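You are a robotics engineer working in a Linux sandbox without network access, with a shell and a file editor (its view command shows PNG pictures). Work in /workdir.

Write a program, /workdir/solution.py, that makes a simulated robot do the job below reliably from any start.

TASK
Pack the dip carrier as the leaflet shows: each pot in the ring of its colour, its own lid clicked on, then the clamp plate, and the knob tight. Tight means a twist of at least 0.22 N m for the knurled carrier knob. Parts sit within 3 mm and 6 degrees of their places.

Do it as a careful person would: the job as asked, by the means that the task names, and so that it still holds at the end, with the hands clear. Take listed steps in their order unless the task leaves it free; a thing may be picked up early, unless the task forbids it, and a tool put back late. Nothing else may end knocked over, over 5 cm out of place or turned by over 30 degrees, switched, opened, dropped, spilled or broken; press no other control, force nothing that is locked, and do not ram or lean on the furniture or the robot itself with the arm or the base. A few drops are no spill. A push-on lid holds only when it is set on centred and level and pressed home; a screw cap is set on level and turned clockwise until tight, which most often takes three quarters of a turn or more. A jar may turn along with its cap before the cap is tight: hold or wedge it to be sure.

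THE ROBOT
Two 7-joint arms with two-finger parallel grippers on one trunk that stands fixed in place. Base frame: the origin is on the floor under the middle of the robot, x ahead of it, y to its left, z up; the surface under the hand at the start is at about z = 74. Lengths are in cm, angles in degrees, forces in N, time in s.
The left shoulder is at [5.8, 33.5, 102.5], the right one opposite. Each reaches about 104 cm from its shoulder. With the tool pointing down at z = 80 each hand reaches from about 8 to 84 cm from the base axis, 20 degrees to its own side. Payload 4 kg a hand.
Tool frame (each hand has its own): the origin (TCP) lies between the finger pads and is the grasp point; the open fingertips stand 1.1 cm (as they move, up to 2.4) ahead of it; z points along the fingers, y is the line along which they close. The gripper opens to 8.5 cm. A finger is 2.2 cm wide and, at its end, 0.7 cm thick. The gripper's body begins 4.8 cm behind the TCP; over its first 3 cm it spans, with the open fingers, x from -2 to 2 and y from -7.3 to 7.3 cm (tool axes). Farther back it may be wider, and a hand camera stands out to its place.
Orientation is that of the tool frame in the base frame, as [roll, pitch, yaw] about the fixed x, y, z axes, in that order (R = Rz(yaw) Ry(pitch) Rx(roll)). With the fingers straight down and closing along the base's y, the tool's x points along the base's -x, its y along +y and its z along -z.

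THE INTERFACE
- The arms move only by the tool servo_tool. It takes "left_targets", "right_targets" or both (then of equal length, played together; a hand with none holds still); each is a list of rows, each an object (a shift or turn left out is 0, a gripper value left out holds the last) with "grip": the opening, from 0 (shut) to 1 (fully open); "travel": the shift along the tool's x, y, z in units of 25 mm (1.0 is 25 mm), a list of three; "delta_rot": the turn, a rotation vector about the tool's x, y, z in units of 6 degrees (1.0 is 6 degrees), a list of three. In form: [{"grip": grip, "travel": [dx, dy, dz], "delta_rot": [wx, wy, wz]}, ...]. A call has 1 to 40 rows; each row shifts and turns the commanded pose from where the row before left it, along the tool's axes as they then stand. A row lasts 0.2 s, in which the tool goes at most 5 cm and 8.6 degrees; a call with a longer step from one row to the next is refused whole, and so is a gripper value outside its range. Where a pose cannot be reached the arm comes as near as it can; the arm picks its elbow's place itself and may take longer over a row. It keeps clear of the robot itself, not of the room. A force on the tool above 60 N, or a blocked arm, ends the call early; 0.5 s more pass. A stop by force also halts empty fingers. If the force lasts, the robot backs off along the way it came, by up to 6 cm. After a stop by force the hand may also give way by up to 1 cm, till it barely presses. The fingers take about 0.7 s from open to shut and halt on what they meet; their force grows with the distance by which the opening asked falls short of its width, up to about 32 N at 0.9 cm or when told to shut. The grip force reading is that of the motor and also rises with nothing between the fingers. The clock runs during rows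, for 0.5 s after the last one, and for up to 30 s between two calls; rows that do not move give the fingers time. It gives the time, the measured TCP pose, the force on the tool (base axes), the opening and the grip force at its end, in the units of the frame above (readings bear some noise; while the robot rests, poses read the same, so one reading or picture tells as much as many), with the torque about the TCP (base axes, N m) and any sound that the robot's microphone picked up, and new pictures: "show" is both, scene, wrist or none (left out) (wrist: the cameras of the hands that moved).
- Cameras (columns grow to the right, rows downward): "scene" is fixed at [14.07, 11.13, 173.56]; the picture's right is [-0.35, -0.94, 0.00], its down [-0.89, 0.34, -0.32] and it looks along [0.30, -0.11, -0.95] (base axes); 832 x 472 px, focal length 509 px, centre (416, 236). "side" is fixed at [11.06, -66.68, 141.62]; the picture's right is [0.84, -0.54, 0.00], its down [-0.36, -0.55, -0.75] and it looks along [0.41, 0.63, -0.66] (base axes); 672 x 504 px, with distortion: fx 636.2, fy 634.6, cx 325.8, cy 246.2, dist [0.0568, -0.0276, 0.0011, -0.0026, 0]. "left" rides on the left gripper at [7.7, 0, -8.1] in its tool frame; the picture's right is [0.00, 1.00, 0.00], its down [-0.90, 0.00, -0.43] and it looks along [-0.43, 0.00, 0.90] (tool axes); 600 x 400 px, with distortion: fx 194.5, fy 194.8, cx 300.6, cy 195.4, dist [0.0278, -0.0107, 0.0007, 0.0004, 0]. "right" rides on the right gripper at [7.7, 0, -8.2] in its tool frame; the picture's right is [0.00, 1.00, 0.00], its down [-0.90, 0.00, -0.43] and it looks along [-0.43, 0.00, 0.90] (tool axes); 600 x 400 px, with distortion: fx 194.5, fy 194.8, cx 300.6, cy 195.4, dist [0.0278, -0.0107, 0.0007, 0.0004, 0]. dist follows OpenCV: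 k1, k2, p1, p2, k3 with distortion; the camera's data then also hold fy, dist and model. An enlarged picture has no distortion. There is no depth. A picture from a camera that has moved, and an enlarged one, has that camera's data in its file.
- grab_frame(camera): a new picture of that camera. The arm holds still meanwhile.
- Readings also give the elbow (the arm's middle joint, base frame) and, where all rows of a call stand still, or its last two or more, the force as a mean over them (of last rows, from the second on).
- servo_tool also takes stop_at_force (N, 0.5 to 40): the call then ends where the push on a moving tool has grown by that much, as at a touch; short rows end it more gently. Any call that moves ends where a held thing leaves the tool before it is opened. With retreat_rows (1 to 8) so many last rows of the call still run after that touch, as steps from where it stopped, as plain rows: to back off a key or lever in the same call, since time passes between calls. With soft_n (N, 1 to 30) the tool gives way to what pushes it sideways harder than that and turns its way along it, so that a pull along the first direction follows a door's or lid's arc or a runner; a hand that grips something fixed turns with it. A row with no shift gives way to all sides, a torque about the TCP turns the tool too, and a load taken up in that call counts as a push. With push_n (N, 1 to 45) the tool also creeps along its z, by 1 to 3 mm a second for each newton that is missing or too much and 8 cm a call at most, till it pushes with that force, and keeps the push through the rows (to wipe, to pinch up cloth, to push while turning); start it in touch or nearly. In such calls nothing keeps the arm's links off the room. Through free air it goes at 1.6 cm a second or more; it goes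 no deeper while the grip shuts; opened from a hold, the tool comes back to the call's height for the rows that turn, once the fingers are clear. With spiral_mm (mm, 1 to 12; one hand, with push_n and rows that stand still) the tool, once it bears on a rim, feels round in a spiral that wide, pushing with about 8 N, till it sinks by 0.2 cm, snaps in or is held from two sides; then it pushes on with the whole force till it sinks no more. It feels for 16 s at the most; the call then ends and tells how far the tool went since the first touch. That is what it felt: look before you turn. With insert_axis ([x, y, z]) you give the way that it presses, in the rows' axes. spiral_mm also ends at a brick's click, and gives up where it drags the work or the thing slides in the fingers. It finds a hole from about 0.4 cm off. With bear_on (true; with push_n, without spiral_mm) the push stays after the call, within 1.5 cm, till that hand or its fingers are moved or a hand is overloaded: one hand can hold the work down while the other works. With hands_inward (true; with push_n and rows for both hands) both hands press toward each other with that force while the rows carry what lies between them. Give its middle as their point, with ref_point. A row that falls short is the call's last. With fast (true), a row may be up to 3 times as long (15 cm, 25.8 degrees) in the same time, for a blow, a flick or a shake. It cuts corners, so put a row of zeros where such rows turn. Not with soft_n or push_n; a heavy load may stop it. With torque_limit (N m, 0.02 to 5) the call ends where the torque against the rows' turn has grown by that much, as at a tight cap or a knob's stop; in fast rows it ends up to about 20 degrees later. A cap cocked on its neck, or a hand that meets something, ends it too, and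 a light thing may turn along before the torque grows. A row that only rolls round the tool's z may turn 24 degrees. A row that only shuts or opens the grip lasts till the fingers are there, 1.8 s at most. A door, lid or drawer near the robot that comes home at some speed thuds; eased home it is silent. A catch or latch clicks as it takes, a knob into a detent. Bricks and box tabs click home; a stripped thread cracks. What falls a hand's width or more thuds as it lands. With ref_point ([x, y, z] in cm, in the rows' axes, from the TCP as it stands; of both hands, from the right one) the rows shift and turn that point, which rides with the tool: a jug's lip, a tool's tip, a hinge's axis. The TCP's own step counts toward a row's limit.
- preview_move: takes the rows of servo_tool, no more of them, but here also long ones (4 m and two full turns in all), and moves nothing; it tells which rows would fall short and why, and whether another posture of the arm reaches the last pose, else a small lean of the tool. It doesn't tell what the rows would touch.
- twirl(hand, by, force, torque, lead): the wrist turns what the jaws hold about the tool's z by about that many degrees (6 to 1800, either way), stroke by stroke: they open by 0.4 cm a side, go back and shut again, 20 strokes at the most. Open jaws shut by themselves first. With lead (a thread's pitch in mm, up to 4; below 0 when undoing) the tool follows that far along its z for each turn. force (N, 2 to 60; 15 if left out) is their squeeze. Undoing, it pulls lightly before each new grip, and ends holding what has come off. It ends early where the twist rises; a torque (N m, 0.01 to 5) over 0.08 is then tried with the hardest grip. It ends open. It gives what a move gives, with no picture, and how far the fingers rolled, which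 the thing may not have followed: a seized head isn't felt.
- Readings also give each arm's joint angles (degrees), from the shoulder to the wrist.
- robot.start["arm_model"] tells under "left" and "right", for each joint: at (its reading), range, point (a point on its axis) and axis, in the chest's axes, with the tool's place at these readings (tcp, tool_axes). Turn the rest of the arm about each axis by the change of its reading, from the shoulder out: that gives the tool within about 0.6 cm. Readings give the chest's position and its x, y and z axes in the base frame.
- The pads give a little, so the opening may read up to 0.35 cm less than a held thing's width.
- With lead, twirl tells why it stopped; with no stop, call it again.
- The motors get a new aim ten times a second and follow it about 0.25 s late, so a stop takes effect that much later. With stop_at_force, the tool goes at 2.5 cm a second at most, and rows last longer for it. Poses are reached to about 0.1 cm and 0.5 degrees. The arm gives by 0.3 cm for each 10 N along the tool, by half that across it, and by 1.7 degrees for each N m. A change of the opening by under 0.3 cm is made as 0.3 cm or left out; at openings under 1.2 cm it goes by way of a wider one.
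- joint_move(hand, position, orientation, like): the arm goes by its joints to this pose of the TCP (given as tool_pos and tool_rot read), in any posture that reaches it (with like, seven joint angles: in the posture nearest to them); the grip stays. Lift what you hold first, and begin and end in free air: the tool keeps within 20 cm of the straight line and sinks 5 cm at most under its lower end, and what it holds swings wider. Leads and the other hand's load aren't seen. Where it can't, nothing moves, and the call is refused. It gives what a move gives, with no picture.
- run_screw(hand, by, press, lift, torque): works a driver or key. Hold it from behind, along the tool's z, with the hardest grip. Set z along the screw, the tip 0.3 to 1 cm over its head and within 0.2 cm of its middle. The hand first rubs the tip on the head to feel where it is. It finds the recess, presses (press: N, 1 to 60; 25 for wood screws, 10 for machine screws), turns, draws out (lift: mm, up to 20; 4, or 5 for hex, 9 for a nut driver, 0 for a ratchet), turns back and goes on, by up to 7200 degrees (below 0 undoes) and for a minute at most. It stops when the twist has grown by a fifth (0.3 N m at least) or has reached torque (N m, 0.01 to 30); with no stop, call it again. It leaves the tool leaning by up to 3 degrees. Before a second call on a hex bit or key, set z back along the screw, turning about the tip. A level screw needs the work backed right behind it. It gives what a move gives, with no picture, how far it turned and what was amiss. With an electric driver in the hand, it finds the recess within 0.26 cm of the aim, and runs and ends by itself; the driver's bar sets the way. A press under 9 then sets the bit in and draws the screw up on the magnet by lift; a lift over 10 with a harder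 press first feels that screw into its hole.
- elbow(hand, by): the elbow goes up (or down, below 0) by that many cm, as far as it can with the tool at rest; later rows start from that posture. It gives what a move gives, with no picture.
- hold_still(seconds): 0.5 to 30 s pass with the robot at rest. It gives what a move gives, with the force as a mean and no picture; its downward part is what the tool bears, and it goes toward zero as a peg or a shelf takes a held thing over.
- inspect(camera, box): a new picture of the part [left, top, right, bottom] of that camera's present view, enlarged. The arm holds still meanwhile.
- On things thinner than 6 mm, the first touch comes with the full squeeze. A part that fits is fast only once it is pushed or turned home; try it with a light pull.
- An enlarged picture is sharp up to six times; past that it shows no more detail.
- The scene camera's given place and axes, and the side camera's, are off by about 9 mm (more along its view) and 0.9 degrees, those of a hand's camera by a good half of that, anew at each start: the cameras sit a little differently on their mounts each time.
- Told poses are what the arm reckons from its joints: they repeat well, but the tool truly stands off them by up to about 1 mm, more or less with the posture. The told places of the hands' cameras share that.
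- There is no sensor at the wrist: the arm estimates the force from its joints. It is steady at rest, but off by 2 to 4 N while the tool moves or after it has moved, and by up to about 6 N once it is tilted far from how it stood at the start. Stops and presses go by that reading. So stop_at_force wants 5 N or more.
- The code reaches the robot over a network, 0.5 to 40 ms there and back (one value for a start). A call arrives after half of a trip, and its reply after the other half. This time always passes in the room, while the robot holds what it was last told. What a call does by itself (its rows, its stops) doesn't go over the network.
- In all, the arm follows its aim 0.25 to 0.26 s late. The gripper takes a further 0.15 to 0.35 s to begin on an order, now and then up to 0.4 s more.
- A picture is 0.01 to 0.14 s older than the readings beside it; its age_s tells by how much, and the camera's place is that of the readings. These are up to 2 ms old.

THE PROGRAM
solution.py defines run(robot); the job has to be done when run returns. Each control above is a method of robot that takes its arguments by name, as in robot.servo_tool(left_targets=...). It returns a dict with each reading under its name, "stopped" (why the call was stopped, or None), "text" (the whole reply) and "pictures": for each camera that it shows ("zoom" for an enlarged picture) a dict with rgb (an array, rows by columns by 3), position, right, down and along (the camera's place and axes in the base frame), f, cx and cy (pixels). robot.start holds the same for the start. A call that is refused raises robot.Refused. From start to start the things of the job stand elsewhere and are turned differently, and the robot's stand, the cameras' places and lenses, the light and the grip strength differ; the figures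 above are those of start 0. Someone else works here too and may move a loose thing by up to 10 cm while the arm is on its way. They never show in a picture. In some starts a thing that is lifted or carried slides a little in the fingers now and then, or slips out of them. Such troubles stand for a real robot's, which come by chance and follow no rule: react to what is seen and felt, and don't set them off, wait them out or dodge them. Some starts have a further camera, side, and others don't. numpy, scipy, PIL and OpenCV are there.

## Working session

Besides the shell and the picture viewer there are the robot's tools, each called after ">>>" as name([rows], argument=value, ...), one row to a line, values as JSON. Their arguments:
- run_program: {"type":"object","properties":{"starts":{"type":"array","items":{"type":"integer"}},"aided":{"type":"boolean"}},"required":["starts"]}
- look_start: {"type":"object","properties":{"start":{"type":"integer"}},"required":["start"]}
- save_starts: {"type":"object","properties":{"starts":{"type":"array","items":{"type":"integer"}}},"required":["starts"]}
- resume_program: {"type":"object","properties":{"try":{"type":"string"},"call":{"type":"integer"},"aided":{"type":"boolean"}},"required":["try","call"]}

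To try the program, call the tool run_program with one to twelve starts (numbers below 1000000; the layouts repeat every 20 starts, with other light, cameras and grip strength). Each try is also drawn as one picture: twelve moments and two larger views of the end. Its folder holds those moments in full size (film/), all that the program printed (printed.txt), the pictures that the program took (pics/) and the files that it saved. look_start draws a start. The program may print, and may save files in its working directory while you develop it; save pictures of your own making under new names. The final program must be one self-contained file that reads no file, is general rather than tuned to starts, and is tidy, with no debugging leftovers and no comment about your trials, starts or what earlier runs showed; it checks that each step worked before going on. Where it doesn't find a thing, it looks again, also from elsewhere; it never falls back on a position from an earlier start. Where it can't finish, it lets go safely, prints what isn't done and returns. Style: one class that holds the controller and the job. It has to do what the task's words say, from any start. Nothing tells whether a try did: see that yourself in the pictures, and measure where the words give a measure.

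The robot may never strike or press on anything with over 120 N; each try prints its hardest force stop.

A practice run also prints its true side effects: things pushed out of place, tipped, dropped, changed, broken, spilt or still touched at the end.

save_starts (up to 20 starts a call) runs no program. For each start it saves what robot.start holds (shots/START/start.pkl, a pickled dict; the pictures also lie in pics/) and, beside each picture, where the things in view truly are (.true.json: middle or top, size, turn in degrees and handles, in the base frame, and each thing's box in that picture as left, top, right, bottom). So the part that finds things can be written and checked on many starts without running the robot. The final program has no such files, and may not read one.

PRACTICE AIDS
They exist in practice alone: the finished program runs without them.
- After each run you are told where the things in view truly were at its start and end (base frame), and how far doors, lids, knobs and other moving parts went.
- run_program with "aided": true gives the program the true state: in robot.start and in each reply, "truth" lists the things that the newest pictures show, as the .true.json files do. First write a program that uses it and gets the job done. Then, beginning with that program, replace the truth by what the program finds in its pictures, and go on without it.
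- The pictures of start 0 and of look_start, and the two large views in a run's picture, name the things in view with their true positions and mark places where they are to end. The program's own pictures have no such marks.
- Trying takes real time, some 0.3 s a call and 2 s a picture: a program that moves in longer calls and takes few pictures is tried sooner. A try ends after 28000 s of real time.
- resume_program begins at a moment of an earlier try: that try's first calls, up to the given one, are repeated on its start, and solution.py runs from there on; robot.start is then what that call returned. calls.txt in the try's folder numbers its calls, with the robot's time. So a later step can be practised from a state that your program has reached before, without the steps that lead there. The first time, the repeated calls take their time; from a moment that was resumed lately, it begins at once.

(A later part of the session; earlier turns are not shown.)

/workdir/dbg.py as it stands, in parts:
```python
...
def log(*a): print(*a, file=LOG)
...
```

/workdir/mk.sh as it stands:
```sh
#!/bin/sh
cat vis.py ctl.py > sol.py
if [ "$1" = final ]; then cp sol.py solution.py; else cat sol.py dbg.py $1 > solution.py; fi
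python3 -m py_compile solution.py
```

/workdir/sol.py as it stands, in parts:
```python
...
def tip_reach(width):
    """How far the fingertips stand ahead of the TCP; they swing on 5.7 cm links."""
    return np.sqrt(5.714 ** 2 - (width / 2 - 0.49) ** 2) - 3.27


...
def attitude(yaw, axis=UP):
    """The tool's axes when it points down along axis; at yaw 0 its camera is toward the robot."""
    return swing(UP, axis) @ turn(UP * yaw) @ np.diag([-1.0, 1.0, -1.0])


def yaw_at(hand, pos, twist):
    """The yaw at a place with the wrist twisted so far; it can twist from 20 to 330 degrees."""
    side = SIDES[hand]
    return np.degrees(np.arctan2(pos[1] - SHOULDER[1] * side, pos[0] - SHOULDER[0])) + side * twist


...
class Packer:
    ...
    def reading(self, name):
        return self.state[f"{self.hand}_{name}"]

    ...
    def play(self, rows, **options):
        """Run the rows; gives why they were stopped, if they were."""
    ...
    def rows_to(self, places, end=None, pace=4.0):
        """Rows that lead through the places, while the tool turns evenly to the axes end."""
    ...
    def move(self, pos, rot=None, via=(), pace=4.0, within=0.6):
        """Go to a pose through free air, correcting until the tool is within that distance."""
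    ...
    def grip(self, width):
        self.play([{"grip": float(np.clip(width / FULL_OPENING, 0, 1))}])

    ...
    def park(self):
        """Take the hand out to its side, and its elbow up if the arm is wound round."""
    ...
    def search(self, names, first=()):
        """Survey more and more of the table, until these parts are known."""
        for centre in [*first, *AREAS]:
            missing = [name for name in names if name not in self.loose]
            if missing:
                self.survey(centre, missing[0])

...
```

>>> run_program(starts=[823401,823403,823405,823407,823409,823410,823412,823414,823416,823418])

```text
start 823401: the program ran to its end; ended at 768 s after 428 calls; force stops 0; side effects: none; picture: runs/056_start823401/film.png
truly, at the start (base frame, cm): slate dip carrier middle [52.6, 1.1, 78.5], turned -91.0 degrees; red dip pot middle [37.0, -14.6, 76.6], turned -132.0 degrees; yellow dip pot middle [52.9, 19.0, 76.8], turned 86.0 degrees; green dip pot middle [41.8, 19.0, 76.8], turned 90.0 degrees; blue dip pot middle [60.8, -36.2, 76.8], turned 48.0 degrees; white dip pot middle [43.4, 28.2, 76.8], turned -46.0 degrees; clamp plate middle [61.6, -18.5, 75.6], turned 90.0 degrees; red dip lid middle [59.8, 19.0, 75.3], turned 90.0 degrees; yellow dip lid middle [50.0, -17.0, 75.3], turned 90.0 degrees; green dip lid middle [59.7, 31.7, 75.3], turned 8.0 degrees; blue dip lid middle [50.8, 28.0, 75.3], turned 90.0 degrees; white dip lid middle [39.1, -28.6, 75.3], turned 168.0 degrees; knurled carrier knob middle [47.3, -34.7, 76.0], turned 67.0 degrees; dip lid board middle [52.8, -24.0, 74.4], turned -90.0 degrees; dip pot board middle [52.8, 26.0, 74.4], turned -90.0 degrees
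truly, at the end (base frame, cm): slate dip carrier middle [52.6, 1.1, 78.5], turned -92.0 degrees; red dip pot middle [45.9, 1.2, 77.6], turned -172.0 degrees; yellow dip pot middle [50.4, -5.3, 77.6], turned 80.0 degrees; green dip pot middle [58.0, -3.1, 77.6], turned 60.0 degrees; blue dip pot middle [58.3, 4.9, 77.6], turned -15.0 degrees; white dip pot middle [50.8, 7.7, 77.6], turned -50.0 degrees; clamp plate middle [52.7, 1.1, 80.7], turned 112.0 degrees; red dip lid middle [45.9, 1.2, 79.4], turned 25.0 degrees; yellow dip lid middle [50.4, -5.3, 79.3], turned 102.0 degrees; green dip lid middle [58.0, -3.1, 79.3], turned 4.0 degrees; blue dip lid middle [58.3, 4.8, 79.4], turned 68.0 degrees; white dip lid middle [50.8, 7.6, 79.3], turned 166.0 degrees; knurled carrier knob middle [52.6, 1.1, 82.8], turned 45.0 degrees; dip pot board middle [52.8, 26.0, 74.4], turned -90.0 degrees; dip lid board middle [52.8, -24.0, 74.4], turned -90.0 degrees
the carrier is packed

start 823403: the program ran to its end; ended at 755 s after 407 calls; force stops 0; side effects: none; picture: runs/056_start823403/film.png
truly, at the start (base frame, cm): slate dip carrier middle [42.8, 1.0, 78.5], turned -90.0 degrees; red dip pot middle [28.9, -13.3, 76.8], turned 11.0 degrees; yellow dip pot middle [42.7, 15.4, 76.8], turned 85.0 degrees; green dip pot middle [31.8, 19.0, 76.8], turned 90.0 degrees; blue dip pot middle [32.8, -35.1, 76.8], turned 125.0 degrees; white dip pot middle [31.8, 26.1, 76.8], turned -61.0 degrees; clamp plate middle [51.6, -18.5, 75.6], turned 90.0 degrees; red dip lid middle [52.3, 18.3, 75.3], turned 57.0 degrees; yellow dip lid middle [40.0, -17.0, 75.3], turned 90.0 degrees; green dip lid middle [49.8, 28.0, 75.3], turned 90.0 degrees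; blue dip lid middle [40.8, 28.0, 75.3], turned 90.0 degrees; white dip lid middle [24.0, -21.4, 74.5], turned -176.0 degrees; knurled carrier knob middle [53.1, -27.4, 76.0], turned 175.0 degrees; dip pot board middle [42.8, 26.0, 74.4], turned -90.0 degrees; dip lid board middle [42.8, -24.0, 74.4], turned -90.0 degrees; dip carrier leaflet middle [71.3, -2.8, 87.3], turned -85.0 degrees
truly, at the end (base frame, cm): slate dip carrier middle [42.8, 1.0, 78.5], turned -90.0 degrees; red dip pot middle [36.1, 1.0, 77.6], turned 19.0 degrees; yellow dip pot middle [40.8, -5.4, 77.6], turned 62.0 degrees; green dip pot middle [48.4, -3.0, 77.6], turned 67.0 degrees; blue dip pot middle [48.4, 5.0, 77.6], turned 177.0 degrees; white dip pot middle [40.8, 7.6, 77.6], turned -76.0 degrees; clamp plate middle [42.9, 1.1, 80.7], turned 122.0 degrees; red dip lid middle [36.1, 1.0, 79.3], turned -2.0 degrees; yellow dip lid middle [40.8, -5.4, 79.3], turned 103.0 degrees; green dip lid middle [48.4, -3.0, 79.4], turned 93.0 degrees; blue dip lid middle [48.3, 5.0, 79.3], turned 72.0 degrees; white dip lid middle [40.8, 7.5, 79.3], turned -40.0 degrees; knurled carrier knob middle [42.8, 1.0, 82.8], turned 106.0 degrees; dip pot board middle [42.8, 26.0, 74.4], turned -90.0 degrees; dip lid board middle [42.8, -24.0, 74.4], turned -90.0 degrees; tea towel middle [71.7, 51.9, 76.2], its own corners [[73.0, 65.5, 74.1], [65.9, 51.3, 74.1], [79.4, 40.5, 74.1], [73.9, 48.9, 79.4]], 19% lying open
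the carrier is packed

start 823405: the program ran to its end; ended at 766 s after 427 calls; force stops 0; side effects: none; picture: runs/056_start823405/film.png
truly, at the start (base frame, cm): slate dip carrier middle [45.5, 1.0, 78.5], turned -89.0 degrees; red dip pot middle [28.8, -16.4, 76.8], turned -144.0 degrees; yellow dip pot middle [42.1, 18.5, 76.8], turned -90.0 degrees; green dip pot middle [32.1, 22.7, 76.8], turned 166.0 degrees; blue dip pot middle [37.9, -33.0, 76.8], turned 4.0 degrees; white dip pot middle [30.8, 32.0, 76.8], turned -106.0 degrees; clamp plate middle [51.9, -18.3, 75.6], turned 90.0 degrees; red dip lid middle [49.8, 20.0, 75.3], turned 91.0 degrees; yellow dip lid middle [38.4, -14.0, 75.3], turned 1.0 degrees; green dip lid middle [50.3, 32.0, 75.3], turned 28.0 degrees; blue dip lid middle [40.8, 28.0, 75.3], turned -168.0 degrees; white dip lid middle [52.9, -41.9, 74.5], turned 69.0 degrees; knurled carrier knob middle [53.1, -29.4, 76.0], turned 175.0 degrees; dip lid board middle [43.1, -23.8, 74.4], turned -90.0 degrees; dip carrier leaflet middle [73.6, 1.0, 87.3], turned -84.0 degrees; dip pot board middle [42.6, 26.8, 74.4], turned -89.0 degrees
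truly, at the end (base frame, cm): slate dip carrier middle [38.5, 2.9, 78.5], turned -86.0 degrees; red dip pot middle [31.9, 2.4, 77.6], turned -125.0 degrees; yellow dip pot middle [37.0, -3.7, 77.6], turned -118.0 degrees; green dip pot middle [44.4, -0.8, 77.6], turned 104.0 degrees; blue dip pot middle [43.8, 7.2, 77.6], turned -53.0 degrees; white dip pot middle [36.1, 9.2, 77.6], turned -129.0 degrees; clamp plate middle [38.6, 2.9, 80.7], turned 120.0 degrees; red dip lid middle [31.9, 2.4, 79.3], turned 34.0 degrees; yellow dip lid middle [37.0, -3.7, 79.3], turned 8.0 degrees; green dip lid middle [44.4, -0.8, 79.3], turned -12.0 degrees; blue dip lid middle [43.8, 7.2, 79.3], turned 165.0 degrees; white dip lid middle [36.1, 9.2, 79.3], turned 92.0 degrees; knurled carrier knob middle [38.5, 2.9, 82.8], turned 130.0 degrees; dip pot board middle [42.6, 26.8, 74.4], turned -89.0 degrees; dip lid board middle [43.1, -23.8, 74.4], turned -90.0 degrees; tea towel middle [71.7, 51.9, 76.2], its own corners [[73.0, 65.5, 74.1], [65.9, 51.3, 74.1], [79.4, 40.5, 74.1], [73.9, 48.9, 79.4]], 19% lying open
the carrier is packed

start 823407: the program ran to its end; ended at 732 s after 403 calls; force stops 0; side effects: none; picture: runs/056_start823407/film.png
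truly, at the start (base frame, cm): slate dip carrier middle [52.8, 1.0, 78.5], turned -90.0 degrees; red dip pot middle [40.0, -13.6, 76.8], turned -104.0 degrees; yellow dip pot middle [48.1, 16.2, 76.8], turned -177.0 degrees; green dip pot middle [40.9, 17.9, 76.8], turned 168.0 degrees; blue dip pot middle [58.0, -37.6, 76.6], turned -101.0 degrees; white dip pot middle [41.8, 28.0, 76.8], turned 90.0 degrees; clamp plate middle [61.6, -18.5, 75.6], turned 90.0 degrees; red dip lid middle [62.3, 16.8, 75.3], turned 67.0 degrees; yellow dip lid middle [50.0, -17.0, 75.3], turned 90.0 degrees; green dip lid middle [62.4, 25.7, 75.3], turned 52.0 degrees; blue dip lid middle [48.9, 27.7, 75.3], turned 165.0 degrees; white dip lid middle [45.4, -35.2, 75.3], turned 41.0 degrees; knurled carrier knob middle [60.8, -28.5, 76.0], turned 140.0 degrees; dip pot board middle [52.8, 26.0, 74.4], turned -90.0 degrees; dip lid board middle [52.8, -24.0, 74.4], turned -90.0 degrees; dip carrier leaflet middle [82.1, 3.1, 87.3], turned -94.0 degrees
truly, at the end (base frame, cm): slate dip carrier middle [52.8, 1.0, 78.5], turned -90.0 degrees; red dip pot middle [46.1, 1.0, 77.6], turned -94.0 degrees; yellow dip pot middle [50.7, -5.4, 77.6], turned -178.0 degrees; green dip pot middle [58.3, -3.1, 77.6], turned 138.0 degrees; blue dip pot middle [58.4, 5.0, 77.6], turned -33.0 degrees; white dip pot middle [50.8, 7.5, 77.6], turned 92.0 degrees; clamp plate middle [52.8, 1.0, 80.7], turned 112.0 degrees; red dip lid middle [46.1, 1.0, 79.4], turned 6.0 degrees; yellow dip lid middle [50.7, -5.4, 79.3], turned 102.0 degrees; green dip lid middle [58.3, -3.1, 79.3], turned 13.0 degrees; blue dip lid middle [58.4, 5.0, 79.3], turned 147.0 degrees; white dip lid middle [50.8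, 7.4, 79.3], turned 48.0 degrees; knurled carrier knob middle [52.8, 1.0, 82.8], turned 75.0 degrees; dip pot board middle [52.8, 26.0, 74.4], turned -90.0 degrees; dip lid board middle [52.8, -24.0, 74.4], turned -90.0 degrees
the carrier is packed

start 823409: the program ran to its end; ended at 785 s after 428 calls; force stops 0; side effects: none; picture: runs/056_start823409/film.png
truly, at the start (base frame, cm): slate dip carrier middle [47.1, -4.0, 78.5], turned 1.0 degrees; red dip pot middle [28.1, -21.9, 76.8], turned -63.0 degrees; yellow dip pot middle [34.4, 18.5, 76.8], turned 76.0 degrees; green dip pot middle [32.0, 10.8, 76.8], turned -83.0 degrees; blue dip pot middle [48.4, -34.6, 76.8], turned -62.0 degrees; white dip pot middle [31.7, 26.3, 76.8], turned -170.0 degrees; clamp plate middle [51.6, -23.8, 75.6], turned 88.0 degrees; red dip lid middle [50.0, 14.8, 75.3], turned 93.0 degrees; yellow dip lid middle [40.1, -21.9, 75.3], turned 88.0 degrees; green dip lid middle [49.7, 23.8, 75.3], turned 93.0 degrees; blue dip lid middle [41.0, 26.4, 75.3], turned -71.0 degrees; white dip lid middle [25.9, -31.4, 75.0], turned 165.0 degrees; knurled carrier knob middle [42.1, -42.6, 75.5], turned -170.0 degrees; dip pot board middle [42.7, 21.5, 74.4], turned -87.0 degrees; dip lid board middle [42.7, -29.0, 74.4], turned -92.0 degrees; dip carrier leaflet middle [73.9, -2.5, 87.3], turned -81.0 degrees
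truly, at the end (base frame, cm): slate dip carrier middle [47.2, -3.9, 78.5], turned 1.0 degrees; red dip pot middle [47.3, -10.8, 77.6], turned -97.0 degrees; yellow dip pot middle [53.7, -5.9, 77.6], turned 124.0 degrees; green dip pot middle [51.2, 1.5, 77.6], turned -84.0 degrees; blue dip pot middle [43.2, 1.4, 77.6], turned -17.0 degrees; white dip pot middle [40.8, -6.1, 77.6], turned 150.0 degrees; clamp plate middle [47.2, -3.9, 80.7], turned 118.0 degrees; red dip lid middle [47.3, -10.8, 79.3], turned 68.0 degrees; yellow dip lid middle [53.7, -5.9, 79.3], turned 129.0 degrees; green dip lid middle [51.2, 1.5, 79.3], turned 82.0 degrees; blue dip lid middle [43.2, 1.4, 79.3], turned -83.0 degrees; white dip lid middle [40.8, -6.1, 79.3], turned -67.0 degrees; knurled carrier knob middle [47.2, -3.9, 82.8], turned 152.0 degrees; dip lid board middle [42.7, -29.0, 74.4], turned -92.0 degrees; dip pot board middle [42.7, 21.5, 74.4], turned -87.0 degrees; tea towel middle [71.7, 46.9, 76.2], its own corners [[73.0, 60.5, 74.1], [65.9, 46.3, 74.1], [79.4, 35.5, 74.1], [73.9, 43.9, 79.4]], 19% lying open
the carrier is packed

start 823410: the program ran to its end; ended at 827 s after 470 calls; force stops 0; side effects: none; picture: runs/056_start823410/film.png
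truly, at the start (base frame, cm): slate dip carrier middle [52.8, 1.0, 78.5], turned -90.0 degrees; red dip pot middle [39.0, -17.5, 76.8], turned -8.0 degrees; yellow dip pot middle [48.1, 17.0, 76.8], turned 87.0 degrees; green dip pot middle [41.8, 19.0, 76.8], turned 90.0 degrees; blue dip pot middle [35.4, -25.3, 76.0], turned -3.0 degrees; white dip pot middle [41.3, 30.6, 76.8], turned -108.0 degrees; clamp plate middle [61.6, -18.5, 75.6], turned 90.0 degrees; red dip lid middle [61.3, 16.3, 75.3], turned 178.0 degrees; yellow dip lid middle [50.0, -17.0, 75.3], turned 90.0 degrees; green dip lid middle [59.8, 28.0, 75.3], turned 90.0 degrees; blue dip lid middle [50.8, 28.0, 75.3], turned 90.0 degrees; white dip lid middle [51.5, -33.2, 75.3], turned 111.0 degrees; knurled carrier knob middle [43.3, -32.5, 76.0], turned 40.0 degrees; dip lid board middle [52.8, -24.0, 74.4], turned -90.0 degrees; dip pot board middle [52.8, 26.0, 74.4], turned -90.0 degrees; dip carrier leaflet middle [82.5, -10.3, 87.3], turned -97.0 degrees
truly, at the end (base frame, cm): slate dip carrier middle [52.8, 1.0, 78.5], turned -90.0 degrees; red dip pot middle [46.1, 1.0, 77.6], turned 7.0 degrees; yellow dip pot middle [50.8, -5.4, 77.6], turned 61.0 degrees; green dip pot middle [58.3, -3.0, 77.6], turned 59.0 degrees; blue dip pot middle [58.3, 4.9, 77.6], turned -24.0 degrees; white dip pot middle [50.8, 7.5, 77.6], turned -74.0 degrees; clamp plate middle [52.8, 1.0, 80.7], turned 112.0 degrees; red dip lid middle [46.1, 1.0, 79.3], turned 156.0 degrees; yellow dip lid middle [50.8, -5.3, 79.3], turned 102.0 degrees; green dip lid middle [58.3, -3.0, 79.3], turned 49.0 degrees; blue dip lid middle [58.3, 4.9, 79.4], turned 75.0 degrees; white dip lid middle [50.8, 7.5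, 79.3], turned 111.0 degrees; knurled carrier knob middle [52.8, 1.0, 82.8], turned -24.0 degrees; dip pot board middle [52.8, 26.0, 74.4], turned -90.0 degrees; dip lid board middle [52.8, -24.0, 74.4], turned -90.0 degrees
the carrier is packed

start 823412: the program ran to its end; ended at 733 s after 401 calls; force stops 0; side effects: none; picture: runs/056_start823412/film.png
truly, at the start (base frame, cm): slate dip carrier middle [41.4, -3.9, 78.5], turned -88.0 degrees; red dip pot middle [29.6, -21.6, 76.8], turned 0.0 degrees; yellow dip pot middle [40.8, 14.0, 76.8], turned 90.0 degrees; green dip pot middle [32.2, 13.0, 76.8], turned -53.0 degrees; blue dip pot middle [38.9, -29.6, 76.8], turned -42.0 degrees; white dip pot middle [35.0, 25.8, 76.8], turned 8.0 degrees; clamp plate middle [51.6, -23.5, 75.6], turned 90.0 degrees; red dip lid middle [49.8, 14.0, 75.3], turned 90.0 degrees; yellow dip lid middle [41.0, -19.6, 75.3], turned 73.0 degrees; green dip lid middle [49.8, 23.0, 75.3], turned 90.0 degrees; blue dip lid middle [42.2, 22.0, 75.3], turned 7.0 degrees; white dip lid middle [49.1, -34.4, 75.3], turned 73.0 degrees; knurled carrier knob middle [28.1, -38.6, 76.0], turned -8.0 degrees; dip lid board middle [42.8, -29.0, 74.4], turned -90.0 degrees; dip pot board middle [42.8, 21.0, 74.4], turned -90.0 degrees; dip carrier leaflet middle [70.9, -6.1, 87.3], turned -86.0 degrees
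truly, at the end (base frame, cm): slate dip carrier middle [41.5, -3.8, 78.5], turned -98.0 degrees; red dip pot middle [34.9, -3.0, 77.6], turned 9.0 degrees; yellow dip pot middle [38.7, -9.9, 77.6], turned 56.0 degrees; green dip pot middle [46.5, -8.4, 77.6], turned -82.0 degrees; blue dip pot middle [47.5, -0.7, 77.6], turned -61.0 degrees; white dip pot middle [40.4, 2.9, 77.6], turned 42.0 degrees; clamp plate middle [41.5, -3.8, 80.7], turned 108.0 degrees; red dip lid middle [34.9, -3.0, 79.3], turned 31.0 degrees; yellow dip lid middle [38.7, -9.9, 79.3], turned 75.0 degrees; green dip lid middle [46.5, -8.4, 79.4], turned 162.0 degrees; blue dip lid middle [47.5, -0.7, 79.3], turned -19.0 degrees; white dip lid middle [40.4, 2.9, 79.4], turned 140.0 degrees; knurled carrier knob middle [41.5, -3.8, 82.8], turned 8.0 degrees; dip lid board middle [42.8, -29.0, 74.4], turned -90.0 degrees; dip pot board middle [42.8, 21.0, 74.4], turned -90.0 degrees; tea towel middle [71.7, 46.9, 76.2], its own corners [[73.0, 60.5, 74.1], [65.9, 46.3, 74.1], [79.4, 35.5, 74.1], [73.9, 43.9, 79.4]], 19% lying open
the carrier is packed

start 823414: the program ran to its end; ended at 716 s after 393 calls; force stops 0; side effects: none; picture: runs/056_start823414/film.png
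truly, at the start (base frame, cm): slate dip carrier middle [54.2, 5.6, 78.5], turned -89.0 degrees; red dip pot middle [69.0, -24.3, 76.5], turned 163.0 degrees; yellow dip pot middle [50.7, 24.4, 76.8], turned 128.0 degrees; green dip pot middle [43.7, 23.1, 76.8], turned 88.0 degrees; blue dip pot middle [51.8, -28.1, 76.8], turned -14.0 degrees; white dip pot middle [41.2, 30.0, 76.8], turned 159.0 degrees; clamp plate middle [61.6, -13.5, 75.6], turned 90.0 degrees; red dip lid middle [59.1, 23.7, 75.3], turned 90.0 degrees; yellow dip lid middle [50.0, -12.0, 75.3], turned 90.0 degrees; green dip lid middle [59.2, 32.7, 75.3], turned 90.0 degrees; blue dip lid middle [50.2, 32.8, 75.3], turned 90.0 degrees; white dip lid middle [43.3, -29.0, 75.3], turned -105.0 degrees; knurled carrier knob middle [64.0, -32.7, 75.5], turned 16.0 degrees; dip lid board middle [52.8, -19.0, 74.4], turned -90.0 degrees; dip pot board middle [52.2, 30.8, 74.4], turned -90.0 degrees; dip carrier leaflet middle [83.8, 9.4, 87.3], turned -80.0 degrees
truly, at the end (base frame, cm): slate dip carrier middle [54.2, 5.6, 78.5], turned -89.0 degrees; red dip pot middle [47.5, 5.5, 77.6], turned 179.0 degrees; yellow dip pot middle [52.2, -0.8, 77.6], turned 115.0 degrees; green dip pot middle [59.8, 1.7, 77.6], turned 55.0 degrees; blue dip pot middle [59.7, 9.6, 77.6], turned -83.0 degrees; white dip pot middle [52.1, 12.0, 77.6], turned 139.0 degrees; clamp plate middle [54.2, 5.6, 80.7], turned 109.0 degrees; red dip lid middle [47.5, 5.5, 79.3], turned 24.0 degrees; yellow dip lid middle [52.2, -0.8, 79.3], turned 99.0 degrees; green dip lid middle [59.8, 1.7, 79.4], turned 48.0 degrees; blue dip lid middle [59.7, 9.6, 79.3], turned 77.0 degrees; white dip lid middle [52.1, 12.0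, 79.4], turned -102.0 degrees; knurled carrier knob middle [54.2, 5.6, 82.8], turned -21.0 degrees; dip pot board middle [52.2, 30.8, 74.4], turned -90.0 degrees; dip lid board middle [52.8, -19.0, 74.4], turned -90.0 degrees
the carrier is packed

start 823416: the program ran to its end; ended at 799 s after 431 calls; force stops 0; side effects: none; picture: runs/056_start823416/film.png
truly, at the start (base frame, cm): slate dip carrier middle [42.8, -4.0, 78.5], turned -90.0 degrees; red dip pot middle [31.8, -22.0, 76.8], turned 90.0 degrees; yellow dip pot middle [42.1, 13.2, 76.8], turned -6.0 degrees; green dip pot middle [31.8, 14.0, 76.8], turned 90.0 degrees; blue dip pot middle [52.5, -40.7, 76.8], turned 111.0 degrees; white dip pot middle [31.8, 23.0, 76.8], turned 90.0 degrees; clamp plate middle [51.6, -23.5, 75.6], turned 90.0 degrees; red dip lid middle [49.8, 14.0, 75.3], turned 90.0 degrees; yellow dip lid middle [40.5, -24.0, 75.3], turned 83.0 degrees; green dip lid middle [49.2, 26.9, 75.3], turned -128.0 degrees; blue dip lid middle [40.8, 23.0, 75.3], turned 90.0 degrees; white dip lid middle [38.9, -40.9, 75.3], turned 165.0 degrees; knurled carrier knob middle [53.3, -33.4, 76.0], turned 86.0 degrees; dip pot board middle [42.8, 21.0, 74.4], turned -90.0 degrees; dip lid board middle [42.8, -29.0, 74.4], turned -90.0 degrees; dip carrier leaflet middle [73.6, -0.7, 87.3], turned -102.0 degrees
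truly, at the end (base frame, cm): slate dip carrier middle [42.8, -4.0, 78.5], turned -90.0 degrees; red dip pot middle [36.0, -3.9, 77.6], turned 112.0 degrees; yellow dip pot middle [40.8, -10.4, 77.6], turned -29.0 degrees; green dip pot middle [48.4, -8.1, 77.6], turned 76.0 degrees; blue dip pot middle [48.4, -0.1, 77.6], turned 56.0 degrees; white dip pot middle [40.8, 2.5, 77.6], turned 81.0 degrees; clamp plate middle [42.9, -4.1, 80.7], turned 117.0 degrees; red dip lid middle [36.0, -3.9, 79.3], turned 64.0 degrees; yellow dip lid middle [40.8, -10.4, 79.3], turned 71.0 degrees; green dip lid middle [48.4, -8.1, 79.3], turned -163.0 degrees; blue dip lid middle [48.4, -0.1, 79.3], turned 70.0 degrees; white dip lid middle [40.8, 2.5, 79.3], turned -107.0 degrees; knurled carrier knob middle [42.8, -4.0, 82.8], turned 16.0 degrees; dip lid board middle [42.8, -29.0, 74.4], turned -90.0 degrees; dip pot board middle [42.8, 21.0, 74.4], turned -90.0 degrees; tea towel middle [71.7, 46.9, 76.2], its own corners [[73.0, 60.5, 74.1], [65.9, 46.3, 74.1], [79.4, 35.5, 74.1], [74.0, 43.9, 79.4]], 19% lying open
the carrier is packed

start 823418: the program ran to its end; ended at 856 s after 471 calls; force stops 0; side effects: none; picture: runs/056_start823418/film.png
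truly, at the start (base frame, cm): slate dip carrier middle [49.6, -3.9, 78.5], turned -88.0 degrees; red dip pot middle [36.0, -20.5, 76.8], turned -151.0 degrees; yellow dip pot middle [43.0, 12.0, 76.8], turned 17.0 degrees; green dip pot middle [35.9, 14.5, 76.8], turned 89.0 degrees; blue dip pot middle [29.5, -30.0, 76.0], turned 158.0 degrees; white dip pot middle [38.5, 20.5, 76.8], turned 0.0 degrees; clamp plate middle [56.6, -23.5, 75.6], turned 90.0 degrees; red dip lid middle [53.9, 14.0, 75.3], turned 89.0 degrees; yellow dip lid middle [45.0, -22.0, 75.3], turned 90.0 degrees; green dip lid middle [56.5, 24.3, 75.3], turned 146.0 degrees; blue dip lid middle [45.8, 26.4, 75.3], turned 161.0 degrees; white dip lid middle [40.1, -38.2, 75.3], turned 35.0 degrees; knurled carrier knob middle [51.3, -41.0, 76.0], turned 93.0 degrees; dip lid board middle [47.8, -29.0, 74.4], turned -90.0 degrees; dip pot board middle [47.1, 21.2, 74.4], turned -91.0 degrees; dip carrier leaflet middle [78.7, -11.7, 87.3], turned -102.0 degrees
truly, at the end (base frame, cm): slate dip carrier middle [49.6, -3.9, 78.5], turned -88.0 degrees; red dip pot middle [42.9, -4.1, 77.6], turned -135.0 degrees; yellow dip pot middle [47.8, -10.3, 77.6], turned 19.0 degrees; green dip pot middle [55.3, -7.8, 77.6], turned 54.0 degrees; blue dip pot middle [55.0, 0.2, 77.6], turned 124.0 degrees; white dip pot middle [47.3, 2.5, 77.6], turned -9.0 degrees; clamp plate middle [49.7, -3.9, 80.7], turned 113.0 degrees; red dip lid middle [42.9, -4.1, 79.3], turned 40.0 degrees; yellow dip lid middle [47.8, -10.3, 79.3], turned 103.0 degrees; green dip lid middle [55.2, -7.8, 79.3], turned 112.0 degrees; blue dip lid middle [55.0, 0.2, 79.3], turned 138.0 degrees; white dip lid middle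 [47.3, 2.5, 79.3], turned 54.0 degrees; knurled carrier knob middle [49.6, -3.9, 82.8], turned 54.0 degrees; dip lid board middle [47.8, -29.0, 74.4], turned -90.0 degrees; dip pot board middle [47.1, 21.2, 74.4], turned -91.0 degrees
knob: the carrier isn't where it was
the carrier is packed
```

```bash
cd /workdir && tail -n 30 runs/056_start823412/calls.txt | tr '\n' ';'; echo; ls runs/056_start823412/film runs/056_start823405/film; grep -n inspect runs/056_start823418/calls.txt | tail -n 20 | tr '\n' ';'; ls runs/056_start823418/pics | grep png | tail -n 22
```

```text
372 685.2 s servo_tool;373 691.9 s servo_tool;374 693.0 s servo_tool;375 694.9 s servo_tool;376 700.2 s servo_tool;377 701.5 s servo_tool;378 703.0 s servo_tool;379 705.1 s servo_tool;380 706.5 s servo_tool;381 707.3 s servo_tool;382 708.6 s servo_tool;383 709.7 s servo_tool;384 711.0 s servo_tool;385 712.3 s servo_tool;386 713.1 s servo_tool;387 714.4 s servo_tool;388 715.5 s servo_tool;389 716.9 s servo_tool;390 718.2 s servo_tool;391 719.1 s servo_tool;392 720.6 s servo_tool;393 721.7 s servo_tool;394 723.2 s servo_tool;395 724.9 s servo_tool;396 725.6 s servo_tool;397 726.9 s servo_tool;398 728.2 s servo_tool;399 729.9 s servo_tool;400 729.9 s inspect;401 733.0 s servo_tool;
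runs/056_start823405/film:
00_0s.png
01_26s.png
02_63s.png
03_98s.png
04_145s.png
05_184s.png
06_254s.png
07_313s.png
08_431s.png
09_541s.png
10_708s.png
11_766s.png

runs/056_start823412/film:
00_0s.png
01_25s.png
02_61s.png
03_90s.png
04_134s.png
05_169s.png
06_242s.png
07_299s.png
08_410s.png
09_509s.png
10_666s.png
11_733s.png
279:279 444.8 s inspect;283:283 449.7 s inspect;289:289 462.5 s inspect;300:300 479.1 s inspect;303:303 483.0 s inspect;307:307 487.7 s inspect;313:313 497.6 s inspect;318:318 508.8 s inspect;321:321 513.0 s inspect;325:325 517.4 s inspect;331:331 530.5 s inspect;340:340 549.2 s inspect;342:342 551.0 s inspect;344:344 553.3 s inspect;346:346 555.5 s inspect;348:348 558.6 s inspect;351:351 562.9 s inspect;355:355 567.4 s inspect;361:361 580.5 s inspect;470:470 852.4 s inspect;303_zoom.png
314_zoom.png
319_zoom.png
323_zoom.png
329_zoom.png
341_zoom.png
344_zoom.png
348_zoom.png
355_zoom.png
360_zoom.png
363_zoom.png
367_zoom.png
374_zoom.png
384_zoom.png
386_zoom.png
388_zoom.png
390_zoom.png
392_zoom.png
395_zoom.png
399_zoom.png
406_zoom.png
521_zoom.png
```

View /workdir/runs/056_start823412/film.png

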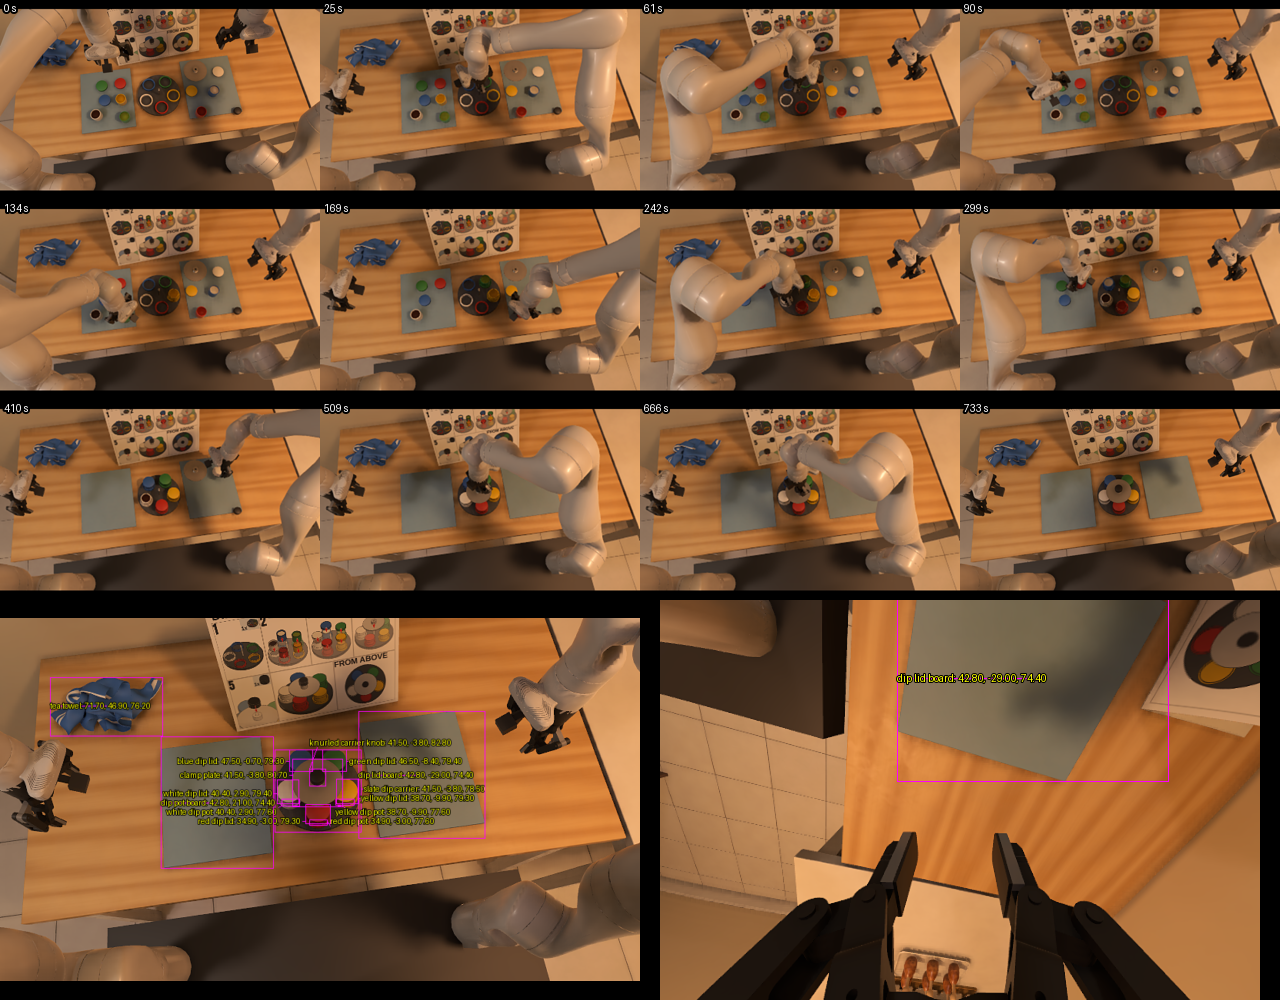

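View /workdir/runs/056_start823405/film.png

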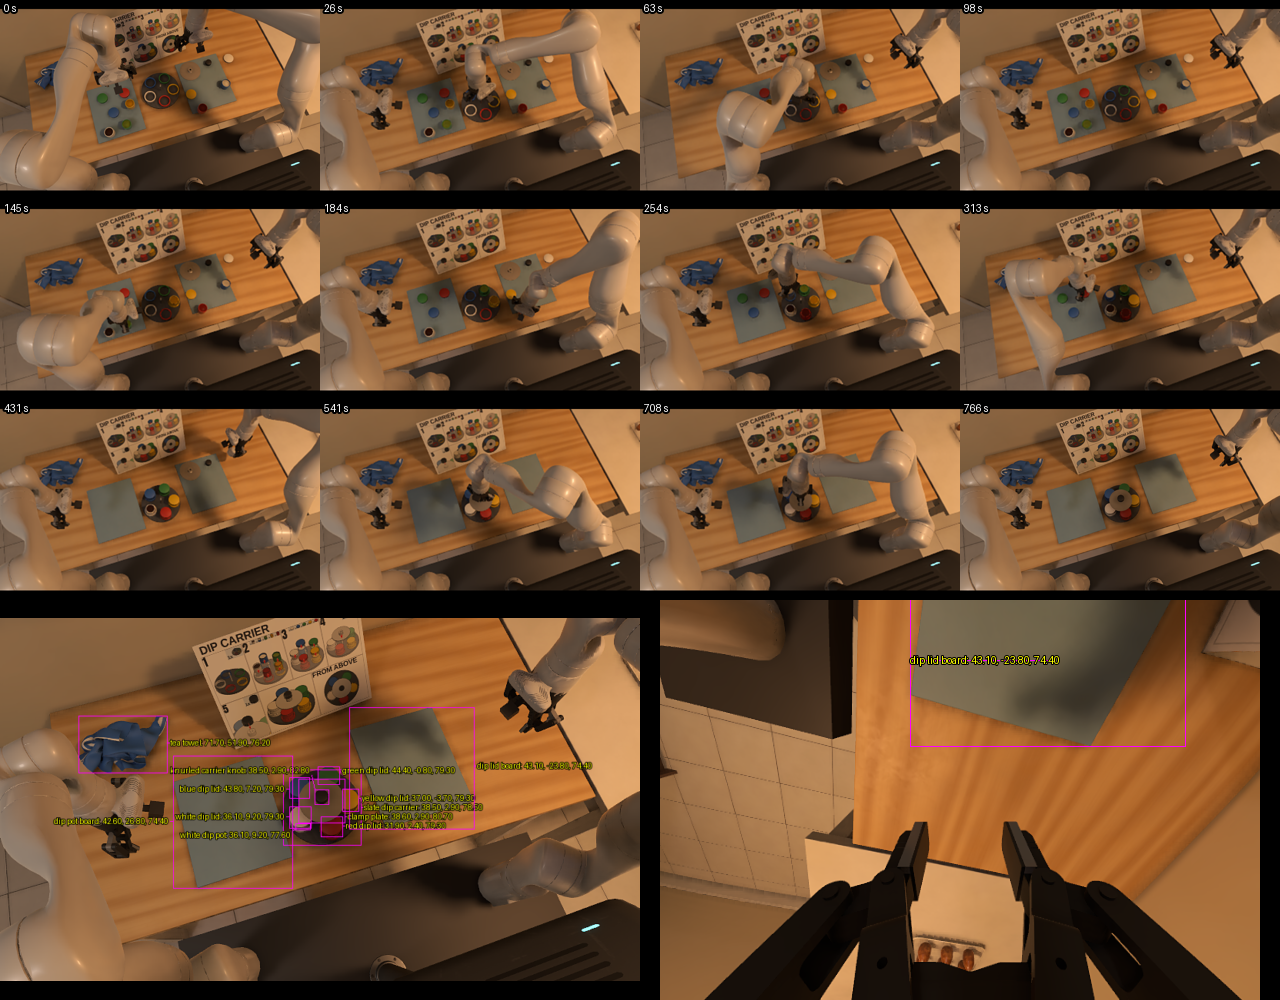

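```bash
cd /workdir && cat > k23.py <<'E'
def MAIN(p):
    R=p.robot.r
    def truth():
        T={}
        for cam in ('scene','right'): T.update({t['name']:t for t in R.grab_frame(camera=cam)['truth']})
        return T
    def rep():
        T=truth(); return 'knob %s carrier %s %s'%(T['knurled carrier knob']['yaw'],T['slate dip carrier']['yaw'],T['slate dip carrier']['centre'])
    p.hand='right'
    k=truth()['knurled carrier knob']; print(rep())
    pos=np.r_[k['centre'][:2],84.1+tip_reach(3.4)-1.7]
    mid=yaw_at('right',pos,175)
    def sweep(shut):
        p.move(pos,attitude(mid+60),pace=1.0,within=.25)
        if shut: p.grip(0)
        ff=p.reading('finger_force'); ms=[]
        for a in range(45,-61,-15):
            p.play(p.rows_to([pos],attitude(mid+a))); ms.append(p.reading('moment')[2])
        p.grip(4.6)
        print('shut' if shut else 'open',ff,np.array(ms),'%.2f'%np.mean(ms),rep(),p.sounds); p.sounds=''
    for s in (0,1,0,1,0,1): sweep(s)
    p.park()
E
./mk.sh k23.py
```

```text
(no output)
```

>>> resume_program(try="056_start823412", call=398, aided=true)

```text
start 823412: the program ran to its end; ended at 823 s after 81 calls; force stops 0; side effects: none; picture: runs/057_start823412/film.png
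truly, at the start (base frame, cm): slate dip carrier middle [41.4, -3.9, 78.5], turned -88.0 degrees; red dip pot middle [29.6, -21.6, 76.8], turned 0.0 degrees; yellow dip pot middle [40.8, 14.0, 76.8], turned 90.0 degrees; green dip pot middle [32.2, 13.0, 76.8], turned -53.0 degrees; blue dip pot middle [38.9, -29.6, 76.8], turned -42.0 degrees; white dip pot middle [35.0, 25.8, 76.8], turned 8.0 degrees; clamp plate middle [51.6, -23.5, 75.6], turned 90.0 degrees; red dip lid middle [49.8, 14.0, 75.3], turned 90.0 degrees; yellow dip lid middle [41.0, -19.6, 75.3], turned 73.0 degrees; green dip lid middle [49.8, 23.0, 75.3], turned 90.0 degrees; blue dip lid middle [42.2, 22.0, 75.3], turned 7.0 degrees; white dip lid middle [49.1, -34.4, 75.3], turned 73.0 degrees; knurled carrier knob middle [28.1, -38.6, 76.0], turned -8.0 degrees; dip lid board middle [42.8, -29.0, 74.4], turned -90.0 degrees; dip pot board middle [42.8, 21.0, 74.4], turned -90.0 degrees; dip carrier leaflet middle [70.9, -6.1, 87.3], turned -86.0 degrees
truly, at the end (base frame, cm): slate dip carrier middle [41.5, -3.8, 78.5], turned -98.0 degrees; red dip pot middle [34.9, -3.0, 77.6], turned 9.0 degrees; yellow dip pot middle [38.7, -9.9, 77.6], turned 56.0 degrees; green dip pot middle [46.5, -8.4, 77.6], turned -82.0 degrees; blue dip pot middle [47.5, -0.7, 77.6], turned -61.0 degrees; white dip pot middle [40.4, 2.9, 77.6], turned 42.0 degrees; clamp plate middle [41.5, -3.8, 80.7], turned 108.0 degrees; red dip lid middle [34.9, -3.0, 79.3], turned 31.0 degrees; yellow dip lid middle [38.7, -9.9, 79.3], turned 75.0 degrees; green dip lid middle [46.5, -8.4, 79.4], turned 162.0 degrees; blue dip lid middle [47.5, -0.7, 79.3], turned -18.0 degrees; white dip lid middle [40.4, 2.9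, 79.4], turned 140.0 degrees; knurled carrier knob middle [41.5, -3.8, 82.8], turned -16.0 degrees; dip lid board middle [42.8, -29.0, 74.4], turned -90.0 degrees; dip pot board middle [42.8, 21.0, 74.4], turned -90.0 degrees; tea towel middle [71.7, 46.9, 76.2], its own corners [[73.0, 60.5, 74.1], [65.9, 46.3, 74.1], [79.4, 35.5, 74.1], [73.9, 43.9, 79.4]], 19% lying open
knob 8.0 carrier -98.0 [41.5, -3.8, 78.5]
open 0.0 [-0.06  0.02  0.06  0.    0.04 -0.15  0.09 -0.09] -0.01 knob 8.0 carrier -98.0 [41.5, -3.8, 78.5] 
shut 40.8 [0.48 0.11 0.56 0.07 0.46 0.26 0.4  0.17] 0.31 knob -8.0 carrier -98.0 [41.5, -3.8, 78.5] popsnap
open 0.0 [ 0.09  0.05 -0.06 -0.12 -0.08 -0.14 -0.14  0.07] -0.04 knob -8.0 carrier -98.0 [41.5, -3.8, 78.5] 
shut 41.8 [ 0.46  0.22  0.58 -0.1   0.65  0.2   0.44  0.25] 0.34 knob -10.0 carrier -98.0 [41.5, -3.8, 78.5] popsnappopsnap
open 0.0 [ 0.06  0.04 -0.02 -0.03 -0.17  0.05 -0.13 -0.06] -0.03 knob -10.0 carrier -98.0 [41.5, -3.8, 78.5] 
shut 42.0 [0.45 0.3  0.43 0.41 0.39 0.19 0.34 0.34] 0.36 knob -16.0 carrier -98.0 [41.5, -3.8, 78.5] popsnap
twists pops 0 0 calls 65 pics 0 sim 823.4 real 289
```

View /workdir/runs/056_start823418/pics/374_zoom.png

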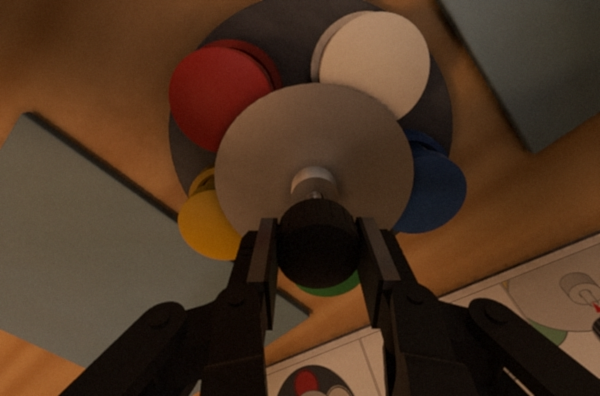

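```bash
cd /workdir && ./mk.sh final && python3 - <<'E'
import glob,re
out=[]
for f in sorted(glob.glob('runs/0[125]*/log.txt')):
    L=open(f).read().split('\n'); kind=None
    for i,l in enumerate(L):
        m=re.match(r"> pack \('(\w+)'",l)
        if m: kind=m.group(1)
        if l.startswith('> sight'):
            fits=[x for x in L[i+1:i+5] if 'fit' in x]
            if len(fits)>=2:
                s=[float(re.search(r' s(\d\.\d+)',x).group(1)) for x in fits[:2]]
                out.append((kind,f.split('/')[1],*s))
import numpy as np
for k in ('pot','lid','plate','knob'):
    o=[x for x in out if x[0]==k and x[1]>='019']
    a=np.array([x[2:] for x in o])
    print(k,len(o),'held',np.percentile(a[:,0],[0,2,10,50]),'mark',np.percentile(a[:,1],[0,2,10,50]))
print(sorted([x[1:] for x in out if x[0]=='knob' and x[1]>='019'],key=lambda x:x[2])[:10])
E
sed -n '/^def fit(/,/^def [a-z_]*(/p' vis.py; sed -n '/^def support(/,/^def [a-z_]*(/p' vis.py
```

```text
pot 146 held [0.5   0.623 0.665 0.76 ] mark [0.6   0.639 0.68  0.77 ]
lid 145 held [0.56  0.6   0.654 0.74 ] mark [0.5  0.55 0.58 0.64]
plate 30 held [0.73  0.73  0.739 0.785] mark [0.54   0.5748 0.6    0.64  ]
knob 29 held [0.77   0.7756 0.79   0.82  ] mark [0.46   0.5384 0.61   0.69  ]
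[('023_start210', 0.82, 0.46), ('019_start121', 0.83, 0.6), ('023_start217', 0.84, 0.61), ('050_start217', 0.82, 0.61), ('023_start206', 0.8, 0.62), ('022_start2', 0.81, 0.63), ('023_start201', 0.87, 0.63), ('022_start15', 0.85, 0.65), ('023_start203', 0.78, 0.65), ('023_start205', 0.82, 0.66)]
def fit(body, views, spread, reach, others=(), frame=np.eye(3), give_up=0.0):
    """The body, moved so that its outline lies on the pictures' edges, with a score (0..1).

    spread is the doubt about its place and turn (along, then about the frame's axes), reach how
    far off its outline may be. A random search closes in, least squares finish.
    """
    random = np.random.default_rng(1)
    axes = np.kron(np.eye(2), frame)
    stiffness = axes @ np.diag(1 / np.maximum(spread, 1e-3) ** 2) @ axes.T
    body, total = moved(body), np.zeros(6)
    stages = [r for r in reach * 0.62 ** np.arange(8) if r > 0.07]
    for stage, search in [(r, True) for r in stages] + [(r, False) for r in (0.07, 0.045, 0.03)]:
        scans = [s for s in (scan_edges(body, v, 2.5 * stage, others) for v in views) if s]
        if not scans:
            return body
        if give_up and stage < 0.5 * reach:
            if np.hstack([nearest_edges(s, stage / 2)[1] for s in scans]).mean() < give_up:
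                return body
        motion = np.vstack([s.motion for s in scans])
        if search:
            values, vectors = np.linalg.eigh(motion.T @ motion / len(motion) * 5 / stage ** 2 + stiffness)
            root = vectors / np.sqrt(values.clip(1e-4))
            tables = [gaussian_filter1d(s.edges, max(0.22 * stage * s.scale, 0.7), axis=1, mode="constant")
                      * 2.5 * max(0.22 * stage * s.scale, 0.7) for s in scans]
            step = np.zeros(6)
            for size in (1.0, 0.5, 0.25):
                steps = step + size * random.standard_normal((300, 6)) @ root.T
                steps[0] = step
                gain = -0.008 * len(motion) * np.einsum("ij,jk,ik->i", steps + total, stiffness, steps + total)
                for s, table in zip(scans, tables):
                    cells = np.rint(s.motion @ steps.T * s.scale + s.half).clip(0, 2 * s.half).astype(int)
                    gain += np.take_along_axis(np.minimum(table, 1), cells, 1).sum(0)
                step = steps[gain.argmax()]
        else:
            offsets, weights = np.hstack([nearest_edges(s, stage) for s in scans])
            weighted = motion.T * weights / 0.08 ** 2
            step = np.linalg.solve(weighted @ motion + stiffness, weighted @ offsets - stiffness @ total)
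        total += step
        body.pos, body.rot = body.pos + step[:3], turn(step[3:]) @ body.rot
    body.score = support(body, views, others)
    return body


def edge_marks(body, views, others):
def support(body, views, others=()):
    """The share of the body's outline that the pictures show as edges."""
    marks = edge_marks(body, views, others)
    return float(marks.mean()) if len(marks) >= 28 else 0.0


def shades(body, views, patch, others=()):
```

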